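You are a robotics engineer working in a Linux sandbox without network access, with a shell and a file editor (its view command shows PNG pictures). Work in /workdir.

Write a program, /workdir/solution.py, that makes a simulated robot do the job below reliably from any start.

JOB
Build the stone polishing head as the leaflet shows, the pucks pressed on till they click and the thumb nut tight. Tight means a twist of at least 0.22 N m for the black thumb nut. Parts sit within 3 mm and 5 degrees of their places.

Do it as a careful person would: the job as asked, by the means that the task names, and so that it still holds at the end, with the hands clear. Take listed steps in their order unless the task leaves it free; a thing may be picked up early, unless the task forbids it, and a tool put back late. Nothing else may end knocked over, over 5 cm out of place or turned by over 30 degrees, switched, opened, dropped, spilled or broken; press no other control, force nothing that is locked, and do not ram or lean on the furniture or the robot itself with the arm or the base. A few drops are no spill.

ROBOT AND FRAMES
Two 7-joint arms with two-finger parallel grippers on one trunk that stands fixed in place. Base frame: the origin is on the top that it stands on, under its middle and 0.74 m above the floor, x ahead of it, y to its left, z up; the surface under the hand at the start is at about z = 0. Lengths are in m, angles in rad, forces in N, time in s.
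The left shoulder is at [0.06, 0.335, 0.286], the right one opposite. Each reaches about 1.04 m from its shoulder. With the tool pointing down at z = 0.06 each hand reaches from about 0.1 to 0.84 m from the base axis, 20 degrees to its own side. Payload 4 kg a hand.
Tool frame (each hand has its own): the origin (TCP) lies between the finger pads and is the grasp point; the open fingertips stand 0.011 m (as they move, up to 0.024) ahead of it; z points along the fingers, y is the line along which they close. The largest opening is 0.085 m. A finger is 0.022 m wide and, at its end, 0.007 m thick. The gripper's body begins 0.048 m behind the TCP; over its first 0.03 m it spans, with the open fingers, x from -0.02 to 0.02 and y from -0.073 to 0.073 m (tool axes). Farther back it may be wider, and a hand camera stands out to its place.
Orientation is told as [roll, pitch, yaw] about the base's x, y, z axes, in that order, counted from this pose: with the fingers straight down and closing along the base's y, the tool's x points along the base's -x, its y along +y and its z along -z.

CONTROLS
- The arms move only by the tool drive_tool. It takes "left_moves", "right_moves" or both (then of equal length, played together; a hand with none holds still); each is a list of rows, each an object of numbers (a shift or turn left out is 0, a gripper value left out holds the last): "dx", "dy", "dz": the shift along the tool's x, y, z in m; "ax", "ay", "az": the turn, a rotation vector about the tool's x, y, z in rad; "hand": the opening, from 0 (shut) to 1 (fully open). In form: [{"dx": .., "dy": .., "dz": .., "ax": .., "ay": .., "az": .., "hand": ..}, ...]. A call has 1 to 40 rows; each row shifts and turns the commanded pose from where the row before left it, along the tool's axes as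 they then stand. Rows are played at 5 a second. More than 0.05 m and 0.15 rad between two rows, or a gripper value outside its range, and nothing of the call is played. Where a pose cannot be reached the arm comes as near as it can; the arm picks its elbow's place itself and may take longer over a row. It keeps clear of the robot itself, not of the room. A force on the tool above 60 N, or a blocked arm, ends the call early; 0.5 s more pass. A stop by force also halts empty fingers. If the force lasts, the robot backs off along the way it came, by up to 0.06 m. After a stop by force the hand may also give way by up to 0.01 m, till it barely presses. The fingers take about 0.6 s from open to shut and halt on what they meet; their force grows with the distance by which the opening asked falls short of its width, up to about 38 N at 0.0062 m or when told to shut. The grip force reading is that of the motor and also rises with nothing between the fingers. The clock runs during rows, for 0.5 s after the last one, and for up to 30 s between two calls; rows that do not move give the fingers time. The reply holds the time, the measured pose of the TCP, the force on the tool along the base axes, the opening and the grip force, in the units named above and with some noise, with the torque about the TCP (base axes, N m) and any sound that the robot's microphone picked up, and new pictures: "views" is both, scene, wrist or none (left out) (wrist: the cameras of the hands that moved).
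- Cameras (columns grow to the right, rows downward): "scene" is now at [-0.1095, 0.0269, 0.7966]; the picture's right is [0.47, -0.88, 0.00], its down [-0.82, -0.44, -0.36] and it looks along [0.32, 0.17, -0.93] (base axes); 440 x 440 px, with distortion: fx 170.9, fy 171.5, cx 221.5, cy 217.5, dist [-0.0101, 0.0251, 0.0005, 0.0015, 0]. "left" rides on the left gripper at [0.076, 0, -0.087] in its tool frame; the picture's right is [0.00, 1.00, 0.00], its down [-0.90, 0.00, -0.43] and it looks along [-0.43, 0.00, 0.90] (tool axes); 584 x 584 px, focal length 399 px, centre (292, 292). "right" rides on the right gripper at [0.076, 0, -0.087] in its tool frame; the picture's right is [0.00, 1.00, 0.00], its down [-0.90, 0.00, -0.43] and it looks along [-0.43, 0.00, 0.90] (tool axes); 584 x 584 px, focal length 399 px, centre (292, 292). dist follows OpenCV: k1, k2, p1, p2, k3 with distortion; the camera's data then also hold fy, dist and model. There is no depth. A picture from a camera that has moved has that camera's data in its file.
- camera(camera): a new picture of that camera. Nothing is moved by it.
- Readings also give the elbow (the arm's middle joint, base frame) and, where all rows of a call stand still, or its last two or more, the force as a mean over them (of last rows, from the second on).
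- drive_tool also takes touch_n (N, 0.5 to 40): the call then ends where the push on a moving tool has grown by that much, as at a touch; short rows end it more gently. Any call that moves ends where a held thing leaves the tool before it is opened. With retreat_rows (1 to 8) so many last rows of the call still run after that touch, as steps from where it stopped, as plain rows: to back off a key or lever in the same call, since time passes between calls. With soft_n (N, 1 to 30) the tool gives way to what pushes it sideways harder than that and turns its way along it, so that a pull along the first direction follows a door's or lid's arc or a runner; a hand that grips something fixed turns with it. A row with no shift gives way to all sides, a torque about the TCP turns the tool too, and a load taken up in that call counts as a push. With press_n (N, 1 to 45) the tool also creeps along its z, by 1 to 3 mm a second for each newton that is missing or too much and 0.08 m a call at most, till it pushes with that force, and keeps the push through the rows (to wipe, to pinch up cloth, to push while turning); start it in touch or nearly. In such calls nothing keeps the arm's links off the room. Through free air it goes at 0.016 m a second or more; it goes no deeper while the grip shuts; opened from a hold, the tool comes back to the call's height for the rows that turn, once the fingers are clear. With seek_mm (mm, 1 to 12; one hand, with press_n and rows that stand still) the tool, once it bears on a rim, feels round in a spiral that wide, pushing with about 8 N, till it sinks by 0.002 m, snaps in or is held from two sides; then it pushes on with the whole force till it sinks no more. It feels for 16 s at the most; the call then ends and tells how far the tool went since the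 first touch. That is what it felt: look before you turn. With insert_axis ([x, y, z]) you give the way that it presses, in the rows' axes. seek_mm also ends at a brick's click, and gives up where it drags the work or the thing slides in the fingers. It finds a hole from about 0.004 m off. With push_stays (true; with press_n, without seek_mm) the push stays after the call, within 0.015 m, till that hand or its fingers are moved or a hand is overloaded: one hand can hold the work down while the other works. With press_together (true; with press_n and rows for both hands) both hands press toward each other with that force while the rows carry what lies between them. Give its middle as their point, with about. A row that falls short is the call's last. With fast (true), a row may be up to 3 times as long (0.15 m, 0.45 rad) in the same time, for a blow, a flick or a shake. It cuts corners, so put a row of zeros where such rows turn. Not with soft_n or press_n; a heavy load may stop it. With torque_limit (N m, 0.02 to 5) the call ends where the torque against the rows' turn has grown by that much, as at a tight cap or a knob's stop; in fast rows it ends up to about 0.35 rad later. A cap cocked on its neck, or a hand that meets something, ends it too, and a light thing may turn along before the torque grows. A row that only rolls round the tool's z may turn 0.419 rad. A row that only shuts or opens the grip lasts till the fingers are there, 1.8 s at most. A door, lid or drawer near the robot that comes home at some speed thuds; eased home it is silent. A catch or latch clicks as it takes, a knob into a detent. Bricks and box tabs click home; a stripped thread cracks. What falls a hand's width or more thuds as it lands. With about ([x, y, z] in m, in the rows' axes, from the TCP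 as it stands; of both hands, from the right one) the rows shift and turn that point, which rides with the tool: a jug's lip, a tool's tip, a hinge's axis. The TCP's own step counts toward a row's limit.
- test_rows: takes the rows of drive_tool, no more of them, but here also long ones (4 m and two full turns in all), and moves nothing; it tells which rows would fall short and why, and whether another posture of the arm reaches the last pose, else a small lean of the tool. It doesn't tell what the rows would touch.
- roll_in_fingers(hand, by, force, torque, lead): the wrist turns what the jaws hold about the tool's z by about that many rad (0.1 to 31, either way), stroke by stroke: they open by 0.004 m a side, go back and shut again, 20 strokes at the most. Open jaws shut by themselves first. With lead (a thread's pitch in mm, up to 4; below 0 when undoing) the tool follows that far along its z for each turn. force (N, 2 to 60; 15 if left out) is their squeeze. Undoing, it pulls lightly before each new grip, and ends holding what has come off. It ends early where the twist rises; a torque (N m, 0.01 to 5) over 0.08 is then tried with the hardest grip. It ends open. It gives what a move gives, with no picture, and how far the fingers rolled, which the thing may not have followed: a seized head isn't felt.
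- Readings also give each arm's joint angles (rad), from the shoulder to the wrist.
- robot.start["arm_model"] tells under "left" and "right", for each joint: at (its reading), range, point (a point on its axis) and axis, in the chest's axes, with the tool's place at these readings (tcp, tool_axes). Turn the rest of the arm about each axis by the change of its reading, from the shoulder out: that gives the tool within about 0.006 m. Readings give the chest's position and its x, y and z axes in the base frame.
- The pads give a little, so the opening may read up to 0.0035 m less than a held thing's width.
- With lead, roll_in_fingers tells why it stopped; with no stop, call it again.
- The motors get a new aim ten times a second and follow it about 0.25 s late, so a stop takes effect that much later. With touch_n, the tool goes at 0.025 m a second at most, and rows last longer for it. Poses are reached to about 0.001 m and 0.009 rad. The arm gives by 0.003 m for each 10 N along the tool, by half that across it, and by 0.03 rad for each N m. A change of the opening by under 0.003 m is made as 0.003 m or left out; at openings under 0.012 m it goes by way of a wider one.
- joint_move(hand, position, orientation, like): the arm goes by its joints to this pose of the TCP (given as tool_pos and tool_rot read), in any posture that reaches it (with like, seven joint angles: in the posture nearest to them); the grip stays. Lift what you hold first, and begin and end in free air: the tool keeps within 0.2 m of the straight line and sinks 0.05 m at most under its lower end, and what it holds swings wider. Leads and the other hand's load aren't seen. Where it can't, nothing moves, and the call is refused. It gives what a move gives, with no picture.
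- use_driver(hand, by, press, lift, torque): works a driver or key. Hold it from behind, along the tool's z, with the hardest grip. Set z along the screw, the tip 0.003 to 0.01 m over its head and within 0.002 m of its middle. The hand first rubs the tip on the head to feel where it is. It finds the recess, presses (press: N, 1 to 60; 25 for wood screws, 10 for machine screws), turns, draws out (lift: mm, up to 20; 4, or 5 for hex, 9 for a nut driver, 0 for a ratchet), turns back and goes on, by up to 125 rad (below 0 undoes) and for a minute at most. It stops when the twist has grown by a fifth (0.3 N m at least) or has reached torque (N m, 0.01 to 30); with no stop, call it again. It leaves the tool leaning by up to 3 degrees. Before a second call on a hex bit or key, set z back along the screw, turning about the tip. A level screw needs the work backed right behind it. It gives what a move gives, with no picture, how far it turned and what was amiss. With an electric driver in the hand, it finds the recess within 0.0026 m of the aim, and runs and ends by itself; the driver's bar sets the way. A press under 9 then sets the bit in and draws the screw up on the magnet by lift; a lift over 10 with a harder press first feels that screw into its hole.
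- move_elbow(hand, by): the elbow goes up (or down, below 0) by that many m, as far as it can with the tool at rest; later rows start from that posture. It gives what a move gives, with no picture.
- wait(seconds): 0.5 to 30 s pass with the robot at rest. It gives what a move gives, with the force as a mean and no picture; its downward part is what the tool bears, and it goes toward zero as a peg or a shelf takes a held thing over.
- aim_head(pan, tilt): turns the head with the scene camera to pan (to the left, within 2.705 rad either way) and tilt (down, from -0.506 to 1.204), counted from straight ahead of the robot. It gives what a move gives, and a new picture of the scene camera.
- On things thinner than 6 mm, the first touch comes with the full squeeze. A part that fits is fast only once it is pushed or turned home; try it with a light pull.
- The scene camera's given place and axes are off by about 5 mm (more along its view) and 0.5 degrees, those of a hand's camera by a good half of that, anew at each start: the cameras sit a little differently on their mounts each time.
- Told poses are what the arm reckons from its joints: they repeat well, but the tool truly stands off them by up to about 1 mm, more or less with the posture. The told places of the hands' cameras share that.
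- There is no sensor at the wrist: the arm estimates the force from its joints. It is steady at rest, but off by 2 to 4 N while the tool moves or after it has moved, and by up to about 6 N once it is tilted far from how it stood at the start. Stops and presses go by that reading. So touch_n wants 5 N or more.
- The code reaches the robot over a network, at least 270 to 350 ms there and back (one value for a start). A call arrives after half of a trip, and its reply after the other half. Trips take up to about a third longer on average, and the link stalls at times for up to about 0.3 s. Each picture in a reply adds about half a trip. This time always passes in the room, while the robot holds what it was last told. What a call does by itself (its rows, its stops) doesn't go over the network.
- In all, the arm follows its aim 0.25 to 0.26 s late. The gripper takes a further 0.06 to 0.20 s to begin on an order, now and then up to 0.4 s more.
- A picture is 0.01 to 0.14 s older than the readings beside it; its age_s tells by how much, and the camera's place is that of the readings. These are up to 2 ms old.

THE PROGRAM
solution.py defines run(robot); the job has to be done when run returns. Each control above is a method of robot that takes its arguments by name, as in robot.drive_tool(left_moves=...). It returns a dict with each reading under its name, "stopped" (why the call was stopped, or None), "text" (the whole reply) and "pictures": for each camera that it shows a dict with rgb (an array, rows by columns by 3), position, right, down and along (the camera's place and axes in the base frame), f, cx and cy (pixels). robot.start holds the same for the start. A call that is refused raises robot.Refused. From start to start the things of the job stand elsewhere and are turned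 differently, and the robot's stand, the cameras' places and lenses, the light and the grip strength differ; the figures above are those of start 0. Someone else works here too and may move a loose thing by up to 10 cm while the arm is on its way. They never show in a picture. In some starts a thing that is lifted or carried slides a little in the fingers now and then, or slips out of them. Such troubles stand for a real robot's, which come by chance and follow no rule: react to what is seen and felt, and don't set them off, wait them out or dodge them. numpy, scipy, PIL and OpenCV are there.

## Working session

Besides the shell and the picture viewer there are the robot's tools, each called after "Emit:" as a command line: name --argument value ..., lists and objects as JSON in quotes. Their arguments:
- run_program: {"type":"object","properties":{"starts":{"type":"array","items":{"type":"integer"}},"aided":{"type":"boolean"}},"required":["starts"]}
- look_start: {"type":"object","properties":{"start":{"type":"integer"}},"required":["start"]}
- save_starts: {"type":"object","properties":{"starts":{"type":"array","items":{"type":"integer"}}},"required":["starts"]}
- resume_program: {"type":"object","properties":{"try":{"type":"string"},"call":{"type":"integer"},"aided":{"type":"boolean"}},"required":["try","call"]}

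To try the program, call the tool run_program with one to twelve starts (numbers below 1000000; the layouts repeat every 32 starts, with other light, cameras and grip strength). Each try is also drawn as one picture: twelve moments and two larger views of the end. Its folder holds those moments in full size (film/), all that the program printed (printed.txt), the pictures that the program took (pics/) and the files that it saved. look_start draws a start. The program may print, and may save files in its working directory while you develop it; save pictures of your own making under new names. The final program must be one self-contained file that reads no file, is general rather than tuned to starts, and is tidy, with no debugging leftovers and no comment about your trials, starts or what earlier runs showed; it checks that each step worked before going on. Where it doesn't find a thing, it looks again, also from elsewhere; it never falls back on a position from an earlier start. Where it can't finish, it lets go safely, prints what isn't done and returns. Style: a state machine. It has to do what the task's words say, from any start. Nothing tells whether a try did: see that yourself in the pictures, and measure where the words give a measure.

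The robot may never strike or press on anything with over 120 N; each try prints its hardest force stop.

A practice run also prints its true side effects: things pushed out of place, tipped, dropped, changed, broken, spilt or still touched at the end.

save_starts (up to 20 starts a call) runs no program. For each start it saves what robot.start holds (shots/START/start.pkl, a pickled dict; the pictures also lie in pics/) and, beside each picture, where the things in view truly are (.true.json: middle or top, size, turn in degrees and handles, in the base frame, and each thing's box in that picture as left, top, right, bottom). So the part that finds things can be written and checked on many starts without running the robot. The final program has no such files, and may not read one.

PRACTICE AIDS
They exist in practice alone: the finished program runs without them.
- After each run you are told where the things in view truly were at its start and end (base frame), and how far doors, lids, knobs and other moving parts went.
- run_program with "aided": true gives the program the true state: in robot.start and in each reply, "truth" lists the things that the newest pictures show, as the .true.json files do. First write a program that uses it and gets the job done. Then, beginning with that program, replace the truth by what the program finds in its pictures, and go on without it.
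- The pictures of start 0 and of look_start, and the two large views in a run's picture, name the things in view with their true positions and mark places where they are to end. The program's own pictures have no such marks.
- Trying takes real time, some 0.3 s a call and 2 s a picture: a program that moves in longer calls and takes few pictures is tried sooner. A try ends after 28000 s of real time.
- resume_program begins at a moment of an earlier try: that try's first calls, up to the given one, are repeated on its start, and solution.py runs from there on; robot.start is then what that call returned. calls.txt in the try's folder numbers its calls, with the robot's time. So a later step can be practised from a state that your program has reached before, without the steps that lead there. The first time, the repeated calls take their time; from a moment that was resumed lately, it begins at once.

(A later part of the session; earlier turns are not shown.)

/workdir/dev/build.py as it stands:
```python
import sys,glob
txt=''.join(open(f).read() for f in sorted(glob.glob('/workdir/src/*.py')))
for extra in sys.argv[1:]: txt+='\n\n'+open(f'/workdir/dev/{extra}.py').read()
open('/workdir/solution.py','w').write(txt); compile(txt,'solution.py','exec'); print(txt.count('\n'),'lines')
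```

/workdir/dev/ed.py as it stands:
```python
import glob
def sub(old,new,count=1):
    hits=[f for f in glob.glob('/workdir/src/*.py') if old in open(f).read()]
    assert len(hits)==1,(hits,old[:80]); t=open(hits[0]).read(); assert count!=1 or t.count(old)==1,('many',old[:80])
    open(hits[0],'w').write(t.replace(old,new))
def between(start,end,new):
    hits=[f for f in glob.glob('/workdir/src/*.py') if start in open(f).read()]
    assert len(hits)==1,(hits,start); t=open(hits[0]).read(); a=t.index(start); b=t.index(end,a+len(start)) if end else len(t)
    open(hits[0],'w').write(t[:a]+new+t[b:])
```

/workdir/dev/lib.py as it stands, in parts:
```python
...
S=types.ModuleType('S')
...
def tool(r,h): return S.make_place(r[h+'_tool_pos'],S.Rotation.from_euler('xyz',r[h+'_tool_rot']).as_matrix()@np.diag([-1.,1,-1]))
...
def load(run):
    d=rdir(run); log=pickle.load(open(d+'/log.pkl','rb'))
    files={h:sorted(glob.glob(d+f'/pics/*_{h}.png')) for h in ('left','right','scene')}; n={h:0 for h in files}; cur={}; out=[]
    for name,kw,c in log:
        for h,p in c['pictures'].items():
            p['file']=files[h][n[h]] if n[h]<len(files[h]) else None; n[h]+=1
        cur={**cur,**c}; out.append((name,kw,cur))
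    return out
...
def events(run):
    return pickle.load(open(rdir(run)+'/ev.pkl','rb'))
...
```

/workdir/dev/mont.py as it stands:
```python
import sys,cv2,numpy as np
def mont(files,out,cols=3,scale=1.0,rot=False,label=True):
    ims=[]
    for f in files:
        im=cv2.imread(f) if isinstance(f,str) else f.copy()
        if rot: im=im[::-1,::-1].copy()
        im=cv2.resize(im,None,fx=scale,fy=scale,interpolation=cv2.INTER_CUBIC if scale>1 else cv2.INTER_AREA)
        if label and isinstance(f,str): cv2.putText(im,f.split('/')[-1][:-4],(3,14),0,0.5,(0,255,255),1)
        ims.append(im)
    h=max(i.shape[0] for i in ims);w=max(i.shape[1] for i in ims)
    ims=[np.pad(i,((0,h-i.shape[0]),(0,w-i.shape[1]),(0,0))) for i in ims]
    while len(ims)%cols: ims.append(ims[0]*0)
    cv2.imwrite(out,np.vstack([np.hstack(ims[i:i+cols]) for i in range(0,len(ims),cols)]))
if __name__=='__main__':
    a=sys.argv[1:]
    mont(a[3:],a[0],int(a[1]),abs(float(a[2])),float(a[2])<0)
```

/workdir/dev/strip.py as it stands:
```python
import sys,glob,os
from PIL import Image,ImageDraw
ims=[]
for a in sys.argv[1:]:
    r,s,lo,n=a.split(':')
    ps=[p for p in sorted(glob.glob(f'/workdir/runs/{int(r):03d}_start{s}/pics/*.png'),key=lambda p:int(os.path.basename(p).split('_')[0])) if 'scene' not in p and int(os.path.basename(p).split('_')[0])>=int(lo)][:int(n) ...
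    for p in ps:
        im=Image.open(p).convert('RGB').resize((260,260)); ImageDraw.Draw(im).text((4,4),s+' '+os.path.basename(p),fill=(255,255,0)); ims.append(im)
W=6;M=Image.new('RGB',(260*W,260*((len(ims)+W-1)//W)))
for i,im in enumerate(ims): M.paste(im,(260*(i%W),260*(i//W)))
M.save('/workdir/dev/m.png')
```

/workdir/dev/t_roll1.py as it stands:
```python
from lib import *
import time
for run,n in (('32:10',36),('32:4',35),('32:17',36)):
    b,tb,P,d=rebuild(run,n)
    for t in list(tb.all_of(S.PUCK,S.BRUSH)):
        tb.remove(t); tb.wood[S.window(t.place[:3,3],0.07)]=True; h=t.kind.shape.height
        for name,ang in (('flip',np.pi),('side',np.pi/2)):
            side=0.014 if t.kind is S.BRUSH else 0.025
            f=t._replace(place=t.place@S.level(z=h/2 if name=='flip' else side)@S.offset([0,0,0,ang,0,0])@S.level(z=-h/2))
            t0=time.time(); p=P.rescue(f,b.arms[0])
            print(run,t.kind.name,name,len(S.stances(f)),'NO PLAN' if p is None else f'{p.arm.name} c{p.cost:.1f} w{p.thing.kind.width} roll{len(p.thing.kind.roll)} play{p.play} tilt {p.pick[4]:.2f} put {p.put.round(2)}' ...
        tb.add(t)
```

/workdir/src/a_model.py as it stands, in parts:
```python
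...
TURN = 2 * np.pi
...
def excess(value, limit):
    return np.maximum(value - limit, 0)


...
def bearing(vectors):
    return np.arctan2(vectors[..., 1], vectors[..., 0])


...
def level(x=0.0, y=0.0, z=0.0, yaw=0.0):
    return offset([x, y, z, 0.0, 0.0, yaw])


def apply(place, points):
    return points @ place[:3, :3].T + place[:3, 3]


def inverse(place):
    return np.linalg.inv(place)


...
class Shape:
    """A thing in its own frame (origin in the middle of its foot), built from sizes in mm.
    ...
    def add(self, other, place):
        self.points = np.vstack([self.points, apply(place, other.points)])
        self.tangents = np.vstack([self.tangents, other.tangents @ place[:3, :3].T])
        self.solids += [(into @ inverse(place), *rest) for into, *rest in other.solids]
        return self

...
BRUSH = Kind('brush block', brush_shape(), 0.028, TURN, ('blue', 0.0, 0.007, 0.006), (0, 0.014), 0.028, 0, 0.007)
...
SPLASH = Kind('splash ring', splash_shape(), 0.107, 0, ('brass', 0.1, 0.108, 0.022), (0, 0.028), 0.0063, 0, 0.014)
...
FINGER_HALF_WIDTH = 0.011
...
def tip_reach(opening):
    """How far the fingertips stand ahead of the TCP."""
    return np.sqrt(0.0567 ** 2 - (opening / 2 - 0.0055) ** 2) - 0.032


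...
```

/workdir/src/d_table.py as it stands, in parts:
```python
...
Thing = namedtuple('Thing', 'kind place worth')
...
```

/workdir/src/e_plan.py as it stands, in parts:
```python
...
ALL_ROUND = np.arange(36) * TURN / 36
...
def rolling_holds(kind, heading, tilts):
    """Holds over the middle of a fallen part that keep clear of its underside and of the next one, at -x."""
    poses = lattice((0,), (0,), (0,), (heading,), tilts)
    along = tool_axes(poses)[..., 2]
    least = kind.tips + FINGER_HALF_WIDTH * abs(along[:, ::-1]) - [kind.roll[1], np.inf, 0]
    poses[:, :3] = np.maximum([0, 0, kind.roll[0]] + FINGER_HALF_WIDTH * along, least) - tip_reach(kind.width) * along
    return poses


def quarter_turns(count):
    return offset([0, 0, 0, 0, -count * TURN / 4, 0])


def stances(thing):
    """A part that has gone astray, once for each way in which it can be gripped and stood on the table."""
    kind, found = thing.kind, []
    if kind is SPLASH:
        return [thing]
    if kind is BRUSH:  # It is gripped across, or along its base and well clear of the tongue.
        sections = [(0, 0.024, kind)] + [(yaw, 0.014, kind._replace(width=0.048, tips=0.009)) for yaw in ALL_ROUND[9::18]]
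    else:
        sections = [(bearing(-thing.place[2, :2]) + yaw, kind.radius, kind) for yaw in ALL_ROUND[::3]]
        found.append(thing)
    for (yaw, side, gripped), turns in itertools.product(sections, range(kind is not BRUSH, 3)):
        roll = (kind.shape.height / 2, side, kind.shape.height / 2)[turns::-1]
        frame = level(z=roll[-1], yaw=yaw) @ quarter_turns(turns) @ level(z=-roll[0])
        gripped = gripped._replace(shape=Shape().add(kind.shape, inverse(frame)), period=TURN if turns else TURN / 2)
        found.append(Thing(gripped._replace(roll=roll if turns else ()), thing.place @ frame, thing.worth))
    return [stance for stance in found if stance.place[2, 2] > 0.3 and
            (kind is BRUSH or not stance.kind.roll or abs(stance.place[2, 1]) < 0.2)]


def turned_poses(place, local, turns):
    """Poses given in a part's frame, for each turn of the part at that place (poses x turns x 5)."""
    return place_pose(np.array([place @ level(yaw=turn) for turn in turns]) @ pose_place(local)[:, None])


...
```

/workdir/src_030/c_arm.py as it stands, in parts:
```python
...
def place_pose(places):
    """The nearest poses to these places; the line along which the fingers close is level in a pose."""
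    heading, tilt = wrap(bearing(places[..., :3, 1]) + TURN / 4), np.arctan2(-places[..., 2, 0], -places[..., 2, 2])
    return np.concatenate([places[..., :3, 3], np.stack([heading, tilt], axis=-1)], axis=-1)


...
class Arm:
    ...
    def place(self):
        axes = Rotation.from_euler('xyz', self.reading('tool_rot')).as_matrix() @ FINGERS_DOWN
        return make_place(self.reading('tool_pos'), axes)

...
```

```bash
cd /workdir/dev && python3 - <<'E'
from ed import *
sub("""    poses[:, :3] = np.maximum([0, 0, kind.roll[0]]""","""    least[:, 0] += FINGER_HALF_WIDTH * excess(along[:, 0], 0)
    poses[:, :3] = np.maximum([0, 0, kind.roll[0]]""")
between("def stances(thing):","def turned_poses(",'''def stances(thing):
    """A part that has gone astray, once for each way in which it can be gripped and stood on the table."""
    kind, half = thing.kind, thing.kind.shape.height / 2

    def stance(yaw, turns, side, **changes):
        """The part on the face that lies so many quarter turns from its foot, over the side at that yaw."""
        roll = (half, side, half)[turns::-1]
        frame = level(z=half, yaw=yaw) @ quarter_turns(turns) @ level(z=-roll[0])
        changes.update({'period': TURN, 'roll': roll} if turns else {'period': TURN / 2})
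        return Thing(kind._replace(shape=Shape().add(kind.shape, inverse(frame)), **changes), thing.place @ frame, 1.0)

    if kind is BRUSH:  # It is gripped across, or along its base and well clear of the tongue.
        found = [stance(0, turns, 0.024) for turns in range(3)]
        found += [stance(way * TURN / 4, turns, 0.014, width=0.048, tips=0.009)
                  for way, turns in ((1, 0), (1, 1), (-1, 1))]
    else:
        downhill = bearing(-thing.place[2, :2])
        found = [thing] + [stance(downhill + yaw, 2, kind.radius) for yaw in ALL_ROUND[::3]]
        found += [stance(downhill, 1, kind.radius)] * (kind is not SPLASH)
    return [option for option in found if option.place[2, 2] > 0.4]


''')
E
python3 t_roll1.py | awk '{print $1,$2,$3,$4,$5,$6,$7,$8,$9,$10,$11,$12}' | head -14; cd .. && python3 dev/build.py harness flipper
```

```text
32:10 brush block flip 1 left c1.9 w0.028 roll3 play0.012 tilt 0.20
32:10 brush block side 1 left c1.2 w0.048 roll2 play0.012 tilt 0.10
32:10 puck flip 12 left c1.7 w0.05 roll3 play0.012 tilt 0.10 put
32:10 puck side 1 left c1.2 w0.05 roll2 play0.012 tilt 0.10 put
32:10 brush block flip 1 left c1.7 w0.028 roll3 play0.012 tilt 0.10
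32:10 brush block side 1 left c1.1 w0.048 roll2 play0.012 tilt -0.00
32:10 brush block flip 1 left c2.5 w0.028 roll3 play0.012 tilt 0.37
32:10 brush block side 1 right c2.1 w0.048 roll2 play0.012 tilt -0.20
32:10 puck flip 12 right c2.0 w0.05 roll3 play0.012 tilt -0.00 put
32:10 puck side 1 right c1.5 w0.05 roll2 play0.012 tilt -0.00 put
32:10 puck flip 12 left c1.7 w0.05 roll3 play0.012 tilt 0.10 put
32:10 puck side 1 left c1.2 w0.05 roll2 play0.012 tilt 0.10 put
32:4 brush block flip 1 left c1.6 w0.028 roll3 play0.012 tilt 0.00
32:4 brush block side 1 left c1.2 w0.048 roll2 play0.012 tilt -0.00
2141 lines
```

Emit:
run_program --starts '[10,4]' --aided true

```text
start 10: the program ran to its end; ended at 680 s after 274 calls; force stops 0; side effects: none; picture: runs/033_start10/film.png
truly, at the start (base frame, m): drive disc middle [0.291, 0.55, 0.022], turned -18.0 degrees; red cushion ring middle [0.082, 0.525, 0.005], turned -6.0 degrees; red cushion ring middle [0.29, 0.155, 0.005], turned -86.0 degrees; red cushion ring middle [0.429, 0.23, 0.005], turned -177.0 degrees; blue brush block middle [0.316, 0.334, 0.017], turned 104.0 degrees; blue brush block middle [0.389, 0.326, 0.017], turned -80.0 degrees; blue brush block middle [0.133, 0.237, 0.017], turned -34.0 degrees; brass clamp washer middle [0.332, 0.079, 0.005], turned 4.0 degrees; yellow splash ring middle [0.348, 0.85, 0.014], turned 108.0 degrees; green polishing puck middle [0.224, 0.328, 0.011], turned -180.0 degrees; green polishing puck middle [0.305, 0.225, 0.011], turned -3.0 degrees; green polishing puck middle [0.169, 0.091, 0.011], turned 99.0 degrees; black thumb nut middle [0.15, 0.158, 0.008], turned 169.0 degrees; polishing head leaflet middle [0.557, 0.479, 0.133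], turned -90.0 degrees; blue lens middle [0.314, -0.125, 0.013], turned -90.0 degrees; white reflector middle [0.242, -0.125, 0.015], turned -90.0 degrees
truly, at the end (base frame, m): drive disc middle [0.291, 0.55, 0.022], turned -18.0 degrees; red cushion ring middle [0.29, 0.155, 0.005], turned -86.0 degrees; red cushion ring middle [0.429, 0.23, 0.005], turned -177.0 degrees; blue brush block middle [0.316, 0.334, 0.017], turned 104.0 degrees; blue brush block middle [0.133, 0.237, 0.017], turned -34.0 degrees; brass clamp washer middle [0.331, 0.079, 0.005], turned 6.0 degrees; yellow splash ring middle [0.348, 0.85, 0.014], turned 108.0 degrees; green polishing puck middle [0.224, 0.328, 0.011], turned -180.0 degrees; green polishing puck middle [0.305, 0.225, 0.011], turned -3.0 degrees; green polishing puck middle [0.55, 0.0, 0.011], turned -62.0 degrees
puck 2 None @ 26
  turn_up: stopped in row 5 (left hand): the held thing left the tool; the commanded pose is now the measured one
 -> approach 3 known; still tilted []
brush block 2 0.028 @ 61
   look blue 0.79 tilt 150 [0.063 0.816 0.018]; true [([0.064, 0.822, 0.017], 180)]
   plan left c8.6 0.028 3 tilt 0.03 put [0.051 0.825]
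 -> approach 3 known; still tilted []
brush block 1 0.048 @ 136
NO PLAN
puck 1 None @ 136
   look green 0.81 tilt 90 [ 0.549 -0.002  0.025]; true [([0.55, -0.001, 0.025], 90)]
   plan left c1.3 0.05 2 tilt -0.00 put [0.552 0.002]
 -> approach 3 known; still tilted []
thumb nut 1 None @ 193
  turn_up: the thumb nut is not between the fingers
 -> approach 1 known; still tilted [([0.101, 0.897, 0.008], 180)]
brush block 1 0.028 @ 222
 -> approach 3 known; still tilted [([-0.002, 0.825, 0.037], 92)]
washer 1 None @ 255
  carry: stopped in row 3 (left hand): the held thing left the tool; the commanded pose is now the measured one
 -> approach 1 known; still tilted []
calls 275 pics 34 cpu 93

start 4: the program ran to its end; ended at 1558 s after 620 calls; force stops 1, the hardest at 60 N; side effects: sl board was pushed out of place; picture: runs/033_start4/film.png
truly, at the start (base frame, m): drive disc middle [0.335, 0.373, 0.022], turned 98.0 degrees; red cushion ring middle [0.153, -0.036, 0.005], turned -126.0 degrees; red cushion ring middle [0.045, 0.149, 0.005], turned -92.0 degrees; red cushion ring middle [0.119, 0.117, 0.005], turned 126.0 degrees; blue brush block middle [0.358, 0.196, 0.017], turned 127.0 degrees; blue brush block middle [0.226, 0.114, 0.017], turned -74.0 degrees; blue brush block middle [0.485, -0.059, 0.017], turned 119.0 degrees; brass clamp washer middle [0.253, -0.036, 0.005], turned 143.0 degrees; yellow splash ring middle [0.332, 0.625, 0.014], turned 93.0 degrees; green polishing puck middle [0.156, 0.3, 0.011], turned -24.0 degrees; green polishing puck middle [0.433, 0.095, 0.011], turned -108.0 degrees; green polishing puck middle [0.334, 0.102, 0.011], turned -167.0 degrees; black thumb nut middle [0.4, -0.003, 0.008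], turned -66.0 degrees; polishing head leaflet middle [0.622, 0.222, 0.133], turned -78.0 degrees; blue lens middle [0.364, -0.325, 0.013], turned -90.0 degrees; white reflector middle [0.292, -0.325, 0.015], turned -90.0 degrees
truly, at the end (base frame, m): drive disc middle [0.285, 0.389, 0.022], turned 98.0 degrees; red cushion ring middle [0.153, -0.036, 0.005], turned -126.0 degrees; red cushion ring middle [0.045, 0.149, 0.005], turned -92.0 degrees; red cushion ring middle [0.119, 0.117, 0.005], turned 126.0 degrees; blue brush block middle [0.358, 0.196, 0.017], turned 127.0 degrees; blue brush block middle [0.425, -0.161, 0.014], turned -145.0 degrees; blue brush block middle [0.504, -0.064, 0.017], turned -110.0 degrees; brass clamp washer middle [0.276, -0.124, 0.005], turned -154.0 degrees; yellow splash ring middle [0.332, 0.625, 0.014], turned 93.0 degrees; green polishing puck middle [0.156, 0.3, 0.011], turned -24.0 degrees; green polishing puck middle [0.382, -0.126, 0.011], turned 124.0 degrees; green polishing puck middle [0.331, -0.136, 0.011], turned 161.0 degrees; black thumb nut middle [0.451, 0.076, 0.008], turned -154.0 degrees
 [ 0.378 -0.121  0.036]; true [([0.381, -0.121, 0.037], 92)]
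   plan left c1.7 0.028 2 tilt 0.03 put [ 0.399 -0.151]
 -> approach 3 known; still tilted []
brush block 1 0.048 @ 272
NO PLAN
puck 1 None @ 272
  turn_up: stopped in row 4 (left hand): the force on the tool passed its limit at 60 N (the readings are from after the stop); the commanded pose is now the measured one
   look green 0.35 tilt 111 [ 0.256 -0.279  0.041]; true [([0.331, -0.136, 0.011], 180)]
   plan right c1.6 0.05 2 tilt 0.17 put [0.45  0.099]
  salvage: the puck is not between the fingers
   look green 0.58 tilt 18 [ 0.247 -0.296  0.016]; true [([0.331, -0.136, 0.011], 180)]
   plan left c1.2 0.05 0 tilt 0.05 put [0.326 0.024]
  salvage: the puck is not between the fingers
   look green 0.62 tilt 43 [ 0.267 -0.367  0.013]; true [([0.331, -0.136, 0.011], 180)]
   plan left c2.8 0.05 0 tilt -0.15 put [ 0.178 -0.18 ]
  salvage: the puck is not between the fingers
   look green 0.66 tilt 49 [ 0.271 -0.419  0.014]; true [([0.331, -0.136, 0.011], 180)]
   plan left c4.8 0.05 0 tilt -0.57 put [ 0.3   -0.225]
  salvage: the puck is not between the fingers
   look green 0.58 tilt 47 [ 0.292 -0.434  0.01 ]; true [([0.331, -0.136, 0.011], 180)]
   plan right c2.3 0.05 0 tilt 0.14 put [0.47  0.105]
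  salvage: the puck is not between the fingers
   look green 0.65 tilt 33 [ 0.309 -0.427  0.013]; true [([0.331, -0.136, 0.011], 180)]
   plan right c0.2 0.05 0 tilt 0.09 put [ 0.405 -0.43 ]
  salvage: the fingers met something on the way to the puck
   look green 0.70 tilt 29 [ 0.291 -0.389  0.009]; true [([0.331, -0.136, 0.011], 180)]
   plan right c1.6 0.05 0 tilt 0.17 put [ 0.405 -0.405]
  salvage: the puck is not between the fingers
Not done: puck, puck, puck
 -> None 2 known; still tilted [([0.331, -0.136, 0.011], 180)]
thumb nut 1 None @ 439
   look dark 0.67 tilt 88 [0.449 0.052 0.021]; true [([0.449, 0.051, 0.017], 90)]
   plan left c1.2 0.032 2 tilt 0.03 put [0.447 0.068]
 -> approach 1 known; still tilted []
brush block 1 0.028 @ 498
   look blue 0.36 tilt 89 [ 0.473 -0.052  0.04 ]; true [([0.425, -0.161, 0.014], 92), ([0.475, -0.05, 0.037], 92)]
   plan left c1.8 0.028 2 tilt -0.03 put [ 0.5   -0.076]
 -> approach 3 known; still tilted [([0.425, -0.161, 0.014], 92)]
washer 1 None @ 561
   look brass 0.84 tilt 88 [ 0.396 -0.023  0.027]; true [([0.396, -0.023, 0.027], 90)]
   plan left c1.2 0.056 2 tilt 0.03 put [ 0.283 -0.124]
 -> approach 1 known; still tilted []
calls 621 pics 97 cpu 278
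```

```bash
cd /workdir/dev && head -22 ../runs/033_start4/printed.txt; cat > t_roll2.py <<'E'
from lib import *
run=sys.argv[1]; L=load(run);E=events(run); ST=[e for e in E if e[0]=='state']
for j,e in enumerate(ST):
    if e[2]=='turn_up' and (len(sys.argv)<3 or str(e[1]) in sys.argv[2:]):
        h=e[3]['arm']; print('turn_up',e[1],e[3]['plan']['kind'],h,'hold',e[3]['plan']['hold'].round(3),'->',ST[j+1][2])
        for i in range(e[1]-1,ST[j+1][1]):
            n,kw,r=L[i]; T=tool(r,h); p=S.place_pose(T); w=r[h+'_grip_width']; tip=S.apply(T,np.array([0,0,S.tip_reach(min(w,0.085))]))
            print('  ',i,len(kw.get(h+'_moves',[])),'tip',(tip*1000).round(1),'h %.2f t %.2f'%tuple(p[3:]),'w %.1f'%(w*1000),'ff %.0f'%r[h+'_finger_force'],'F',np.round(r[h+'_ft_force']),'q',np.round(r[h+'_joint angles'],1),(r['stopped'] or '')[:60])
E
python3 t_roll2.py 33:10
```

```text
puck 2 None @ 26
   look green 0.26 tilt 24 [ 0.234 -0.257  0.02 ]; true [([0.35, -0.124, 0.011], 180)]
   plan left c0.5 0.05 0 tilt 0.03 put [ 0.227 -0.202]
  salvage: the puck is not between the fingers
   look green 0.28 tilt 29 [ 0.225 -0.259  0.02 ]; true [([0.35, -0.124, 0.011], 180)]
   plan left c0.7 0.05 0 tilt -0.00 put [ 0.226 -0.154]
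  salvage: the puck is not between the fingers
   look green 0.42 tilt 49 [ 0.226 -0.258  0.029]; true [([0.35, -0.124, 0.011], 180)]
   plan left c1.6 0.05 2 tilt -0.20 put [ 0.365 -0.131]
  salvage: the puck is not between the fingers
   look green 0.39 tilt 64 [ 0.222 -0.259  0.035]; true [([0.35, -0.124, 0.011], 180)]
   plan left c1.5 0.05 2 tilt 0.26 put [ 0.407 -0.148]
  salvage: the puck is not between the fingers
   look green 0.40 tilt 62 [ 0.222 -0.259  0.033]; true [([0.35, -0.124, 0.011], 180)]
   plan right c1.9 0.05 2 tilt 0.28 put [ 0.043 -0.851]
  salvage: the puck is not between the fingers
   look green 0.45 tilt 1 [ 0.221 -0.259  0.009]; true [([0.35, -0.124, 0.011], 180)]
   plan left c1.5 0.05 0 tilt -0.00 put [ 0.35 -0.15]
  salvage: the puck is not between the fingers
   look green 0.60 tilt 42 [ 0.245 -0.351  0.007]; true [([0.35, -0.124, 0.011], 180)]
   plan left c0.9 0.05 0 tilt -0.15 put [ 0.204 -0.179]
  salvage: the puck is not between the fingers
turn_up 52 puck left hold [-0.001  0.     0.027  3.142  0.1  ] -> recover
   51 16 tip [549.5   0.1   6.5] h 0.87 t 0.10 w 49.6 ff 30 F [ 1. -1.  4.] q [ 0.6  1.   0.2  1.3 -0.3  1.  -1.2] 
   52 1 tip [549.5   0.2   7.8] h 0.87 t 0.10 w 56.7 ff 0 F [ 1. -1.  1.] q [ 0.6  1.   0.2  1.3 -0.3  1.  -1.2] 
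   53 14 tip [554.5   6.5  10.1] h 0.87 t -0.87 w 56.7 ff 0 F [ 1.  0. -0.] q [ 1.3  1.3  0.8  1.2  0.1  1.  -1.9] 
   54 1 tip [555.3   7.2   9.3] h 0.87 t -0.87 w 49.6 ff 30 F [ 1.  0. -0.] q [ 1.3  1.3  0.8  1.2  0.1  1.  -1.9] 
   55 14 tip [554.9   6.6  27.2] h 0.86 t -0.48 w 0.0 ff 24 F [-1. -0.  0.] q [ 1.1  1.   0.6  1.3  0.   0.9 -1.7] stopped in row 5 (left hand): the held thing left the tool; 
turn_up 75 brush block left hold [-0.001  0.     0.035  3.142  0.1  ] -> choose
   74 16 tip [ 49.1 824.8  11.4] h -0.17 t 0.10 w 27.9 ff 30 F [ 0. -1.  7.] q [-1.5  0.8  0.1  1.7  0.1  0.7  1.6] 
   75 1 tip [ 49.1 824.7  12.1] h -0.17 t 0.10 w 34.9 ff 0 F [ 0. -0.  1.] q [-1.5  0.8  0.1  1.7  0.1  0.7  1.6] 
   76 14 tip [ 58.  822.9  12.7] h -0.18 t -0.87 w 34.9 ff 0 F [1. 2. 1.] q [-2.2  1.2 -0.5  1.3 -0.3  1.2  2.3] 
   77 1 tip [ 58.5 822.8  12.4] h -0.18 t -0.87 w 27.9 ff 30 F [1. 2. 2.] q [-2.2  1.2 -0.5  1.3 -0.3  1.2  2.3] 
   78 14 tip [ 46.4 824.7  28.6] h -0.18 t 0.71 w 27.9 ff 30 F [-1.  1. -0.] q [-0.9  0.9  0.5  1.7  0.5  0.8  1. ] 
   79 8 tip [ 45.9 824.8  11.6] h -0.18 t 0.71 w 27.9 ff 30 F [ 0. -2.  5.] q [-0.9  1.   0.5  1.7  0.5  0.8  1. ] 
   80 1 tip [ 46.5 824.8  12. ] h -0.18 t 0.70 w 34.9 ff 0 F [ 0. -1.  0.] q [-0.9  1.   0.5  1.7  0.5  0.8  1. ] 
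   81 14 tip [ 51.8 823.9  15.1] h -0.18 t -0.87 w 34.9 ff 0 F [1. 1. 1.] q [-2.3  1.2 -0.5  1.2 -0.2  1.3  2.2] 
   82 1 tip [ 52.3 823.8  14.7] h -0.18 t -0.87 w 27.9 ff 30 F [1. 1. 1.] q [-2.3  1.2 -0.5  1.2 -0.2  1.3  2.2] 
   83 14 tip [ 42.  826.3  35.3] h -0.17 t 0.70 w 27.9 ff 30 F [ 0. -0.  1.] q [-0.9  0.9  0.4  1.7  0.5  0.8  1. ] 
   84 10 tip [ 41.6 825.7  15.4] h -0.17 t 0.70 w 27.9 ff 30 F [-1. -2. -1.] q [-0.9  0.9  0.4  1.7  0.5  0.8  0.9] stopped in row 9 (left hand): the force on the tool changed 
   85 1 tip [ 42.1 825.8  16.1] h -0.17 t 0.70 w 34.9 ff 0 F [-1. -2. -0.] q [-0.9  0.9  0.4  1.7  0.5  0.8  0.9] 
   86 5 tip [ 42.2 825.8  66.4] h -0.17 t 0.70 w 34.9 ff 0 F [ 2.  0. -0.] q [-0.9  0.8  0.4  1.7  0.5  0.9  1. ] 
turn_up 117 brush block left hold [-0.001  0.     0.035  3.142  0.1  ] -> choose
   116 16 tip [ 49.4 825.   12.3] h -0.18 t 0.10 w 27.9 ff 30 F [-1.  0.  0.] q [-1.6  0.8 -0.2  1.7  0.4  0.7  1.4] stopped in row 16 (left hand): the force on the tool changed
   117 1 tip [ 49.5 825.1  12.9] h -0.18 t 0.10 w 35.7 ff 0 F [-1.  0. -1.] q [-1.6  0.8 -0.2  1.7  0.4  0.7  1.4] 
   118 14 tip [ 57.9 825.2  16.6] h -0.18 t -0.87 w 35.7 ff 0 F [0. 0. 0.] q [-2.3  1.3 -0.7  1.2 -0.1  1.2  2.1] 
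   119 1 tip [ 58.6 825.   16. ] h -0.18 t -0.87 w 27.9 ff 30 F [0. 0. 1.] q [-2.3  1.3 -0.7  1.2 -0.1  1.2  2.1] 
   120 14 tip [ 49.1 826.7  28.1] h -0.18 t 0.70 w 27.9 ff 29 F [-1. -1. -0.] q [-1.   0.9  0.2  1.7  0.7  0.9  0.8] 
   121 8 tip [ 49.3 826.7  22.9] h -0.18 t 0.70 w 27.9 ff 30 F [-1. -0.  2.] q [-1.   0.9  0.2  1.7  0.7  0.9  0.8] stopped in row 5 (left hand): the force on the tool changed 
   122 1 tip [ 49.9 826.4  23. ] h -0.18 t 0.70 w 34.9 ff 0 F [-1. -0.  1.] q [-1.   0.9  0.2  1.7  0.7  0.9  0.8] 
   123 14 tip [ 52.2 825.   17.3] h -0.18 t -0.88 w 34.9 ff 0 F [-2.  2.  0.] q [-2.3  1.3 -0.7  1.2 -0.1  1.3  2.1] 
   124 1 tip [ 52.7 824.8  17.1] h -0.19 t -0.88 w 27.9 ff 30 F [-2.  1.  0.] q [-2.3  1.3 -0.7  1.2 -0.1  1.3  2.1] 
   125 14 tip [ 42.4 826.9  34.8] h -0.18 t 0.70 w 27.9 ff 30 F [-0.  0. -0.] q [-1.1  0.9  0.2  1.7  0.7  0.9  0.8] 
   126 10 tip [ 43.3 826.3   7.8] h -0.18 t 0.70 w 27.9 ff 30 F [-1. -1. -1.] q [-1.1  0.9  0.2  1.7  0.7  0.9  0.8] 
   127 1 tip [ 43.7 826.4   8.5] h -0.18 t 0.70 w 34.9 ff 0 F [-1. -1. -0.] q [-1.1  0.9  0.2  1.7  0.7  0.9  0.8] 
   128 5 tip [ 43.7 826.2  59. ] h -0.18 t 0.70 w 34.9 ff 0 F [1. 0. 1.] q [-1.1  0.8  0.2  1.7  0.7  0.9  0.8] 
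turn_up 152 puck left hold [0.    0.    0.026 3.142 0.   ] -> choose
   151 16 tip [549.9  -0.8   5.2] h 0.87 t -0.00 w 50.0 ff 29 F [0. 2. 4.] q [ 0.7  1.   0.3  1.3 -0.3  0.9 -1.3] 
   152 1 tip [549.8  -0.9   6.6] h 0.87 t -0.00 w 57.1 ff 0 F [2. 1. 0.] q [ 0.7  1.   0.3  1.3 -0.3  0.9 -1.3] 
   153 14 tip [554.8   4.8  10. ] h 0.87 t -0.87 w 57.1 ff 0 F [-1. -0.  1.] q [ 1.3  1.3  0.8  1.2  0.1  1.1 -1.9] 
   154 1 tip [555.4   5.8   9. ] h 0.87 t -0.87 w 50.0 ff 29 F [-1. -0.  1.] q [ 1.3  1.3  0.8  1.2  0.1  1.1 -1.9] 
   155 14 tip [548.8  -1.8  27.1] h 0.87 t 0.71 w 50.0 ff 30 F [-0.  2.  0.] q [ 0.2  1.2 -0.   1.  -0.6  1.4 -0.9] 
   156 7 tip [548.4  -2.   16.2] h 0.87 t 0.70 w 50.0 ff 30 F [-1.  1.  2.] q [ 0.2  1.2 -0.   1.  -0.6  1.4 -0.9] stopped in row 7 (left hand): the force on the tool changed 
   157 1 tip [549.1  -1.4  17.3] h 0.87 t 0.70 w 57.1 ff 0 F [-0.  1.  1.] q [ 0.2  1.2 -0.   1.  -0.6  1.4 -0.9] 
   158 5 tip [548.9  -1.3  67.4] h 0.87 t 0.70 w 57.1 ff 0 F [ 0.  3. -0.] q [ 0.2  1.1 -0.   1.  -0.6  1.4 -0.9] 
turn_up 182 puck left hold [0.003 0.    0.037 0.    0.   ] -> choose
   181 16 tip [551.7   2.4  16. ] h 0.87 t -0.00 w 50.0 ff 30 F [-0. -0.  4.] q [ 0.7  0.9  0.2  1.3 -0.2  0.9 -1.3] 
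   182 1 tip [551.7   2.4  17.4] h 0.87 t -0.00 w 57.1 ff 0 F [ 1. -1.  0.] q [ 0.7  0.9  0.2  1.3 -0.2  0.9 -1.3] 
   183 14 tip [550.    1.1  14.9] h 0.88 t 0.70 w 57.1 ff 0 F [-0.  2. -0.] q [ 0.2  1.2 -0.1  1.  -0.5  1.3 -0.9] 
   184 1 tip [549.5   0.6  14.1] h 0.87 t 0.70 w 49.6 ff 30 F [-0.  1.  0.] q [ 0.2  1.2 -0.1  1.  -0.5  1.3 -0.9] 
   185 14 tip [556.2   8.4  36.6] h 0.88 t -0.87 w 49.6 ff 30 F [-0. -0. -0.] q [ 1.3  1.2  0.7  1.2  0.2  1.1 -1.9] 
   186 12 tip [556.4   8.5  11. ] h 0.88 t -0.87 w 49.6 ff 30 F [1. 1. 0.] q [ 1.3  1.3  0.7  1.2  0.2  1.1 -1.9] stopped in row 12 (left hand): the force on the tool changed
   187 1 tip [555.7   7.7  12. ] h 0.88 t -0.87 w 56.7 ff 0 F [ 1.  1. -0.] q [ 1.3  1.3  0.7  1.2  0.2  1.1 -1.9] 
   188 5 tip [555.7   8.   62.2] h 0.88 t -0.87 w 56.7 ff 0 F [0. 0. 0.] q [ 1.3  1.2  0.7  1.2  0.2  1.1 -1.9] 
turn_up 213 thumb nut left hold [-0.003  0.     0.031  3.142  0.2  ] -> recover
   212 16 tip [ 75.3 849.4  41.3] h -2.96 t 0.20 w 33.2 ff 30 F [1. 2. 3.] q [-1.4  0.8  0.4  1.6 -0.6  0.9 -1.2] stopped in row 9 (left hand): the force on the tool changed 
   213 1 tip [ 76.4 849.1  41.8] h -2.96 t 0.20 w 39.3 ff 0 F [1. 3. 2.] q [-1.4  0.8  0.4  1.6 -0.6  0.9 -1.2] 
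   214 14 tip [ 67.5 847.4  13.6] h -2.96 t -0.87 w 38.0 ff 0 F [-0.  1. -0.] q [-0.7  1.3  0.9  1.2 -0.2  1.3 -2. ] 
   215 1 tip [ 67. 847.  14.] h -2.96 t -0.87 w 0.0 ff 20 F [ 2. -0.  2.] q [-0.7  1.3  0.9  1.2 -0.2  1.3 -2. ] 
   216 3 tip [ 67.  847.   13.9] h -2.96 t -0.87 w 0.0 ff 20 F [ 1. -0.  2.] q [-0.7  1.3  0.9  1.2 -0.2  1.3 -2. ] 
turn_up 238 brush block left hold [0.    0.    0.034 0.    0.   ] -> choose
   237 16 tip [  0.6 824.3  10.1] h -0.18 t -0.00 w 27.9 ff 30 F [ 0. -0.  0.] q [-1.8  0.8 -0.2  1.7  0.2  0.7  1.7] stopped in row 16 (left hand): the force on the tool changed
   238 1 tip [  0.6 824.5  10.8] h -0.18 t -0.00 w 34.9 ff 0 F [ 0. -0. -0.] q [-1.8  0.8 -0.2  1.7  0.2  0.7  1.7] 
   239 14 tip [ -6.7 825.6  14.5] h -0.17 t 0.70 w 34.9 ff 0 F [-0. -0.  0.] q [-1.   0.9  0.4  1.8  0.6  0.7  1. ] 
   240 1 tip [ -7.1 825.7  13.9] h -0.17 t 0.70 w 27.9 ff 30 F [-0. -0.  0.] q [-1.   0.9  0.4  1.8  0.6  0.7  1. ] 
   241 14 tip [  2.6 824.   30.5] h -0.18 t -0.87 w 27.9 ff 30 F [-1.  1. -1.] q [-2.3  1.2 -0.5  1.1 -0.2  1.4  2.3] 
   242 8 tip [  2.7 824.2  16.9] h -0.18 t -0.87 w 27.9 ff 30 F [-1.  0.  2.] q [-2.3  1.3 -0.5  1.1 -0.2  1.4  2.3] stopped in row 8 (left hand): the force on the tool changed 
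   243 1 tip [  2.2 824.2  17.1] h -0.18 t -0.87 w 34.9 ff 0 F [-2.  0.  1.] q [-2.3  1.3 -0.5  1.1 -0.2  1.4  2.3] 
   244 5 tip [  2.5 824.1  67.8] h -0.18 t -0.87 w 34.9 ff 0 F [-2.  1.  0.] q [-2.3  1.2 -0.5  1.1 -0.2  1.4  2.2] 
```

```bash
cd /workdir/dev && sed -n 22,40p ../runs/033_start4/printed.txt; python3 t_roll2.py 33:4 | cut -c1-190 | head -70
```

```text
  salvage: the puck is not between the fingers
Not done: puck, puck, puck
 -> None 2 known; still tilted [([0.35, -0.124, 0.011], 180)]
brush block 2 0.028 @ 212
   look blue 0.48 tilt 88 [ 0.378 -0.121  0.036]; true [([0.381, -0.121, 0.037], 92)]
   plan left c1.7 0.028 2 tilt 0.03 put [ 0.399 -0.151]
 -> approach 3 known; still tilted []
brush block 1 0.048 @ 272
NO PLAN
puck 1 None @ 272
  turn_up: stopped in row 4 (left hand): the force on the tool passed its limit at 60 N (the readings are from after the stop); the commanded pose is now the measured one
   look green 0.35 tilt 111 [ 0.256 -0.279  0.041]; true [([0.331, -0.136, 0.011], 180)]
   plan right c1.6 0.05 2 tilt 0.17 put [0.45  0.099]
  salvage: the puck is not between the fingers
   look green 0.58 tilt 18 [ 0.247 -0.296  0.016]; true [([0.331, -0.136, 0.011], 180)]
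   plan left c1.2 0.05 0 tilt 0.05 put [0.326 0.024]
  salvage: the puck is not between the fingers
   look green 0.62 tilt 43 [ 0.267 -0.367  0.013]; true [([0.331, -0.136, 0.011], 180)]
   plan left c2.8 0.05 0 tilt -0.15 put [ 0.178 -0.18 ]
turn_up 50 puck left hold [0.    0.    0.026 3.142 0.   ] -> choose
   49 16 tip [ 350.  -124.7    5.3] h -2.62 t 0.00 w 50.0 ff 42 F [-2.  1.  5.] q [ 0.9  0.9 -0.2  1.5  0.2  0.8  1.4] 
   50 1 tip [ 350.  -124.6    6.7] h -2.62 t 0.00 w 57.6 ff 0 F [-1.  0. -0.] q [ 0.9  0.9 -0.2  1.5  0.2  0.8  1.4] 
   51 14 tip [ 344.1 -128.5   10. ] h -2.62 t -0.87 w 57.1 ff 0 F [0. 0. 3.] q [ 0.3  1.3 -0.7  1.2 -0.1  1.1  2.1] 
   52 1 tip [ 343.4 -129.1    9.2] h -2.62 t -0.87 w 50.0 ff 42 F [0. 0. 3.] q [ 0.3  1.3 -0.7  1.2 -0.1  1.1  2.1] 
   53 14 tip [ 351.2 -124.6   26.5] h -2.61 t 0.70 w 50.0 ff 43 F [-1. -2. -2.] q [1.5 1.  0.2 1.4 0.6 1.1 0.9] 
   54 7 tip [ 351.3 -124.2   20. ] h -2.61 t 0.70 w 50.0 ff 42 F [-2. -2. -0.] q [1.5 1.  0.2 1.4 0.6 1.1 0.9] stopped in row 6 (left hand): the force on the tool changed 
   55 1 tip [ 350.5 -124.7   21.1] h -2.61 t 0.70 w 57.6 ff 0 F [-1. -2. -1.] q [1.5 1.  0.2 1.4 0.6 1.1 0.9] 
   56 14 tip [ 351.1 -124.3   19.1] h -2.62 t -0.86 w 57.6 ff 0 F [1. 0. 2.] q [ 0.2  1.3 -0.7  1.2 -0.1  1.2  2. ] 
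   57 1 tip [ 349.4 -125.    17.6] h -2.62 t -0.86 w 50.0 ff 43 F [-0.  0.  2.] q [ 0.2  1.3 -0.7  1.2 -0.1  1.2  2. ] 
   58 14 tip [ 356.6 -121.1   34.9] h -2.62 t 0.70 w 50.0 ff 42 F [-1. -1. -3.] q [1.4 1.  0.1 1.4 0.6 1.1 0.9] 
   59 12 tip [ 355.9 -121.    10.9] h -2.62 t 0.70 w 50.0 ff 42 F [-1. -1. -1.] q [1.4 1.  0.1 1.4 0.6 1.1 0.8] stopped in row 11 (left hand): the force on the tool changed
   60 1 tip [ 355.1 -121.4   11.9] h -2.62 t 0.70 w 56.8 ff 0 F [-1. -1. -1.] q [1.4 1.  0.1 1.4 0.6 1.1 0.8] 
   61 5 tip [ 356.2 -121.1   61.8] h -2.62 t 0.70 w 56.8 ff 0 F [-2. -1. -1.] q [1.4 0.9 0.1 1.4 0.6 1.1 0.9] 
turn_up 224 brush block left hold [-0.001  0.     0.035  3.142  0.1  ] -> choose
   223 16 tip [ 375.8 -124.4   32.4] h -2.62 t 0.10 w 28.1 ff 43 F [-1. -1.  1.] q [ 0.9  0.8 -0.2  1.4  0.3  0.9  1.4] stopped in row 12 (left hand): the force on the tool changed
   224 1 tip [ 375.7 -124.4   32.9] h -2.62 t 0.10 w 34.8 ff 0 F [-1. -1.  1.] q [ 0.9  0.8 -0.2  1.4  0.3  0.9  1.4] 
   225 14 tip [ 368.9 -128.9   16.7] h -2.62 t -0.88 w 34.8 ff 2 F [1. 2. 6.] q [ 0.3  1.3 -0.7  1.1 -0.1  1.2  2. ] 
   226 1 tip [ 368.4 -129.    16.2] h -2.62 t -0.88 w 28.1 ff 42 F [-0.  2.  3.] q [ 0.3  1.3 -0.7  1.1 -0.1  1.2  2. ] 
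   227 14 tip [ 374.3 -125.6   29.3] h -2.61 t 0.70 w 28.1 ff 43 F [-2. -1. -1.] q [1.4 1.  0.1 1.3 0.6 1.1 0.9] 
   228 8 tip [ 375.6 -124.3   24.1] h -2.61 t 0.70 w 28.1 ff 43 F [-0. -1.  0.] q [1.4 1.  0.1 1.3 0.6 1.1 0.9] stopped in row 5 (left hand): the force on the tool changed 
   229 1 tip [ 374.2 -125.8   23.9] h -2.61 t 0.70 w 34.8 ff 0 F [-1. -1. -0.] q [1.4 1.  0.1 1.3 0.6 1.1 0.9] 
   230 14 tip [ 372.9 -125.9   17.5] h -2.62 t -0.87 w 34.8 ff 0 F [-0.  1.  2.] q [ 0.2  1.3 -0.8  1.1 -0.1  1.2  2. ] 
   231 1 tip [ 372.3 -126.2   16.6] h -2.61 t -0.87 w 28.1 ff 43 F [-0.  1.  2.] q [ 0.2  1.3 -0.8  1.1 -0.1  1.2  2. ] 
   232 14 tip [ 381.4 -121.1   36. ] h -2.63 t 0.70 w 28.1 ff 43 F [-1. -2. -2.] q [1.4 1.  0.1 1.4 0.7 1.1 0.9] 
   233 10 tip [ 381.7 -120.9   11.7] h -2.63 t 0.70 w 28.1 ff 43 F [1. 0. 4.] q [1.4 1.  0.1 1.4 0.7 1.1 0.9] 
   234 1 tip [ 381.4 -120.8   12.1] h -2.63 t 0.70 w 34.8 ff 0 F [-1. -2. -1.] q [1.4 1.  0.1 1.4 0.7 1.1 0.9] 
   235 5 tip [ 380.1 -121.4   59.9] h -2.63 t 0.70 w 34.8 ff 0 F [-1. -1. -2.] q [1.4 1.  0.1 1.4 0.7 1.1 0.9] 
turn_up 262 brush block left hold [0.001 0.    0.04  3.142 0.   ] -> choose
   261 16 tip [ 398.6 -151.6   15.2] h 0.70 t 0.00 w 28.1 ff 42 F [-2. -1.  1.] q [ 1.1  0.9  0.2  1.3 -0.2  0.9 -1.5] stopped in row 16 (left hand): the force on the tool changed
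   262 1 tip [ 398.6 -151.6   15.8] h 0.70 t 0.00 w 34.8 ff 0 F [-2. -1. -0.] q [ 1.1  0.9  0.2  1.3 -0.2  0.9 -1.5] 
   263 14 tip [ 401.  -149.3   17.9] h 0.69 t -0.87 w 34.8 ff 0 F [-1. -1. -2.] q [ 1.6  1.3  0.7  0.9  0.1  1.3 -2. ] 
   264 1 tip [ 401.1 -149.3   17.7] h 0.69 t -0.87 w 28.1 ff 43 F [-1. -2. -2.] q [ 1.6  1.3  0.7  0.9  0.1  1.3 -2. ] 
   265 14 tip [ 395.  -154.4   33.6] h 0.69 t 0.70 w 28.1 ff 43 F [0. 0. 1.] q [ 0.5  1.1 -0.1  1.2 -0.6  1.2 -1. ] 
   266 10 tip [ 394.6 -154.6   17.1] h 0.69 t 0.71 w 28.1 ff 43 F [0. 1. 4.] q [ 0.5  1.1 -0.1  1.2 -0.6  1.1 -1. ] stopped in row 9 (left hand): the force on the tool changed 
   267 1 tip [ 395.  -154.4   17.7] h 0.69 t 0.70 w 34.8 ff 0 F [0. 1. 2.] q [ 0.5  1.1 -0.1  1.2 -0.6  1.1 -1. ] 
   268 5 tip [ 394.9 -154.3   67.1] h 0.69 t 0.70 w 34.8 ff 0 F [-0.  0.  1.] q [ 0.5  1.  -0.1  1.2 -0.6  1.2 -1. ] 
turn_up 286 puck left hold [0.    0.    0.026 3.142 0.   ] -> recover
   285 16 tip [ 376.5 -125.9   38.9] h -2.61 t 0.00 w 49.6 ff 43 F [-0. -0.  1.] q [ 0.9  0.8 -0.1  1.4  0.1  0.9  1.6] stopped in row 10 (left hand): the force on the tool changed
   286 1 tip [ 375.1 -124.7   40.2] h -2.61 t 0.00 w 57.6 ff 0 F [-0. -0.  0.] q [ 0.9  0.8 -0.1  1.4  0.1  0.9  1.6] 
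   287 14 tip [ 376.4 -129.5   15.4] h -2.62 t -0.05 w 58.8 ff 0 F [-2.  0.  3.] q [ 0.9  0.9 -0.1  1.4  0.1  0.8  1.6] stopped in row 4 (left hand): the force on the tool passed i
turn_up 456 thumb nut left hold [0.    0.    0.029 3.142 0.   ] -> choose
   455 15 tip [450.4  50.1   6.6] h 1.22 t -0.00 w 33.7 ff 43 F [-1.  0.  2.] q [ 0.7  0.8  0.2  1.7 -0.2  0.7 -1.7] stopped in row 15 (left hand): the force on the tool changed
   456 1 tip [450.4  50.1   7.2] h 1.22 t -0.00 w 39.3 ff 0 F [-0.  0.  2.] q [ 0.7  0.8  0.2  1.7 -0.2  0.7 -1.7] 
   457 14 tip [452.1  54.4  13. ] h 1.22 t -0.87 w 39.3 ff 0 F [-2. -2. -1.] q [ 1.3  1.2  0.6  1.3  0.2  1.3 -2.2] 
   458 1 tip [452.3  54.7  12.7] h 1.22 t -0.87 w 33.7 ff 43 F [-1. -2. -1.] q [ 1.3  1.2  0.6  1.3  0.2  1.3 -2.2] 
   459 14 tip [452.9  54.7  22.2] h 1.22 t 0.70 w 33.7 ff 43 F [0. 1. 2.] q [-0.1  0.9 -0.4  1.8 -0.6  0.7 -0.9] 
   460 7 tip [452.4  54.7  12.5] h 1.22 t 0.70 w 33.7 ff 42 F [0. 1. 2.] q [-0.1  1.  -0.4  1.8 -0.6  0.7 -0.9] stopped in row 7 (left hand): the force on the tool changed 
   461 1 tip [452.5  55.1  13. ] h 1.22 t 0.70 w 39.3 ff 0 F [0. 1. 2.] q [-0.1  1.  -0.4  1.8 -0.6  0.7 -0.9] 
   462 5 tip [452.3  55.3  63.1] h 1.22 t 0.70 w 39.3 ff 0 F [-1.  1.  2.] q [-0.1  0.8 -0.4  1.8 -0.6  0.8 -0.9] 
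turn_up 488 thumb nut left hold [0.008 0.    0.031 3.142 0.   ] -> choose
   487 16 tip [447.7  67.9  11. ] h 1.23 t 0.00 w 33.2 ff 43 F [-1. -1.  1.] q [ 0.8  0.7  0.3  1.8 -0.3  0.7 -1.5] stopped in row 16 (left hand): the force on the tool changed
   488 1 tip [447.8  67.9  11.6] h 1.23 t 0.00 w 39.3 ff 0 F [-0. -1.  1.] q [ 0.8  0.7  0.3  1.8 -0.3  0.7 -1.5] 
   489 14 tip [449.7  70.7  12.6] h 1.23 t -0.87 w 39.3 ff 0 F [-2. -2. -2.] q [ 1.4  1.2  0.7  1.3  0.   1.2 -2.2] 
   490 1 tip [449.7  71.1  13.4] h 1.23 t -0.87 w 32.5 ff 43 F [-2. -2. -1.] q [ 1.4  1.2  0.7  1.3  0.   1.2 -2.2] 
   491 14 tip [450.   73.   30.2] h 1.23 t 0.70 w 32.5 ff 42 F [0. 1. 1.] q [-0.   0.9 -0.2  1.8 -0.8  0.8 -0.7] 
   492 10 tip [450.3  73.1  13.7] h 1.23 t 0.70 w 32.5 ff 43 F [-0.  2.  3.] q [-0.   0.9 -0.2  1.8 -0.8  0.8 -0.7] stopped in row 9 (left hand): the force on the tool changed 
   493 1 tip [450.5  73.5  14.2] h 1.23 t 0.70 w 39.3 ff 0 F [0. 1. 2.] q [-0.   0.9 -0.2  1.8 -0.8  0.8 -0.7] 
   494 5 tip [449.7  73.7  63.8] h 1.23 t 0.70 w 39.3 ff 0 F [-1.  1.  2.] q [-0.   0.8 -0.2  1.8 -0.7  0.9 -0.8] 
turn_up 512 brush block left hold [0.    0.    0.034 0.    0.   ] -> choose
   511 16 tip [475.5 -49.7  10.2] h 1.05 t -0.00 w 28.1 ff 43 F [-1. -0.  6.] q [ 0.9  0.9  0.3  1.4 -0.3  0.9 -1.6] 
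   512 1 tip [475.4 -49.5  10.9] h 1.05 t -0.00 w 34.8 ff 0 F [-1. -1.  0.] q [ 0.9  0.9  0.3  1.4 -0.3  0.9 -1.6] 
   513 14 tip [472.3 -55.5  11.6] h 1.05 t 0.70 w 34.8 ff 0 F [1. 1. 3.] q [ 0.2  1.  -0.2  1.4 -0.6  0.9 -1. ] 
   514 1 tip [472.1 -55.8  11.3] h 1.05 t 0.70 w 28.1 ff 43 F [1. 1. 4.] q [ 0.2  1.  -0.2  1.4 -0.6  0.9 -1. ] 
   515 14 tip [477.9 -45.4  30.9] h 1.04 t -0.87 w 28.1 ff 43 F [-1. -2. -4.] q [ 1.3  1.3  0.6  0.9  0.1  1.4 -2.1] 
   516 8 tip [478.5 -45.2  16.1] h 1.04 t -0.87 w 28.1 ff 42 F [-1. -2. -1.] q [ 1.3  1.3  0.6  0.9  0.1  1.4 -2.1] stopped in row 8 (left hand): the force on the tool changed 
   517 1 tip [478.3 -45.6  16.4] h 1.04 t -0.87 w 34.8 ff 0 F [-1. -2. -2.] q [ 1.3  1.3  0.6  0.9  0.1  1.4 -2.1] 
   518 5 tip [477.8 -45.4  66.3] h 1.04 t -0.87 w 34.8 ff 0 F [-1. -1. -2.] q [ 1.4  1.2  0.6  0.9  0.2  1.5 -2.1] 
turn_up 541 brush block left hold [0.001 0.    0.04  0.    0.   ] -> choose
   540 16 tip [500.4 -76.4  18.3] h -1.92 t -0.00 w 28.1 ff 43 F [-1. -1.  1.] q [ 0.8  0.9  0.1  1.2 -0.1  1.   1.2] stopped in row 16 (left hand): the force on the tool changed
```

```bash
cd /workdir/dev && python3 strip.py 33:4:60:12
```

```text
(no output)
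```

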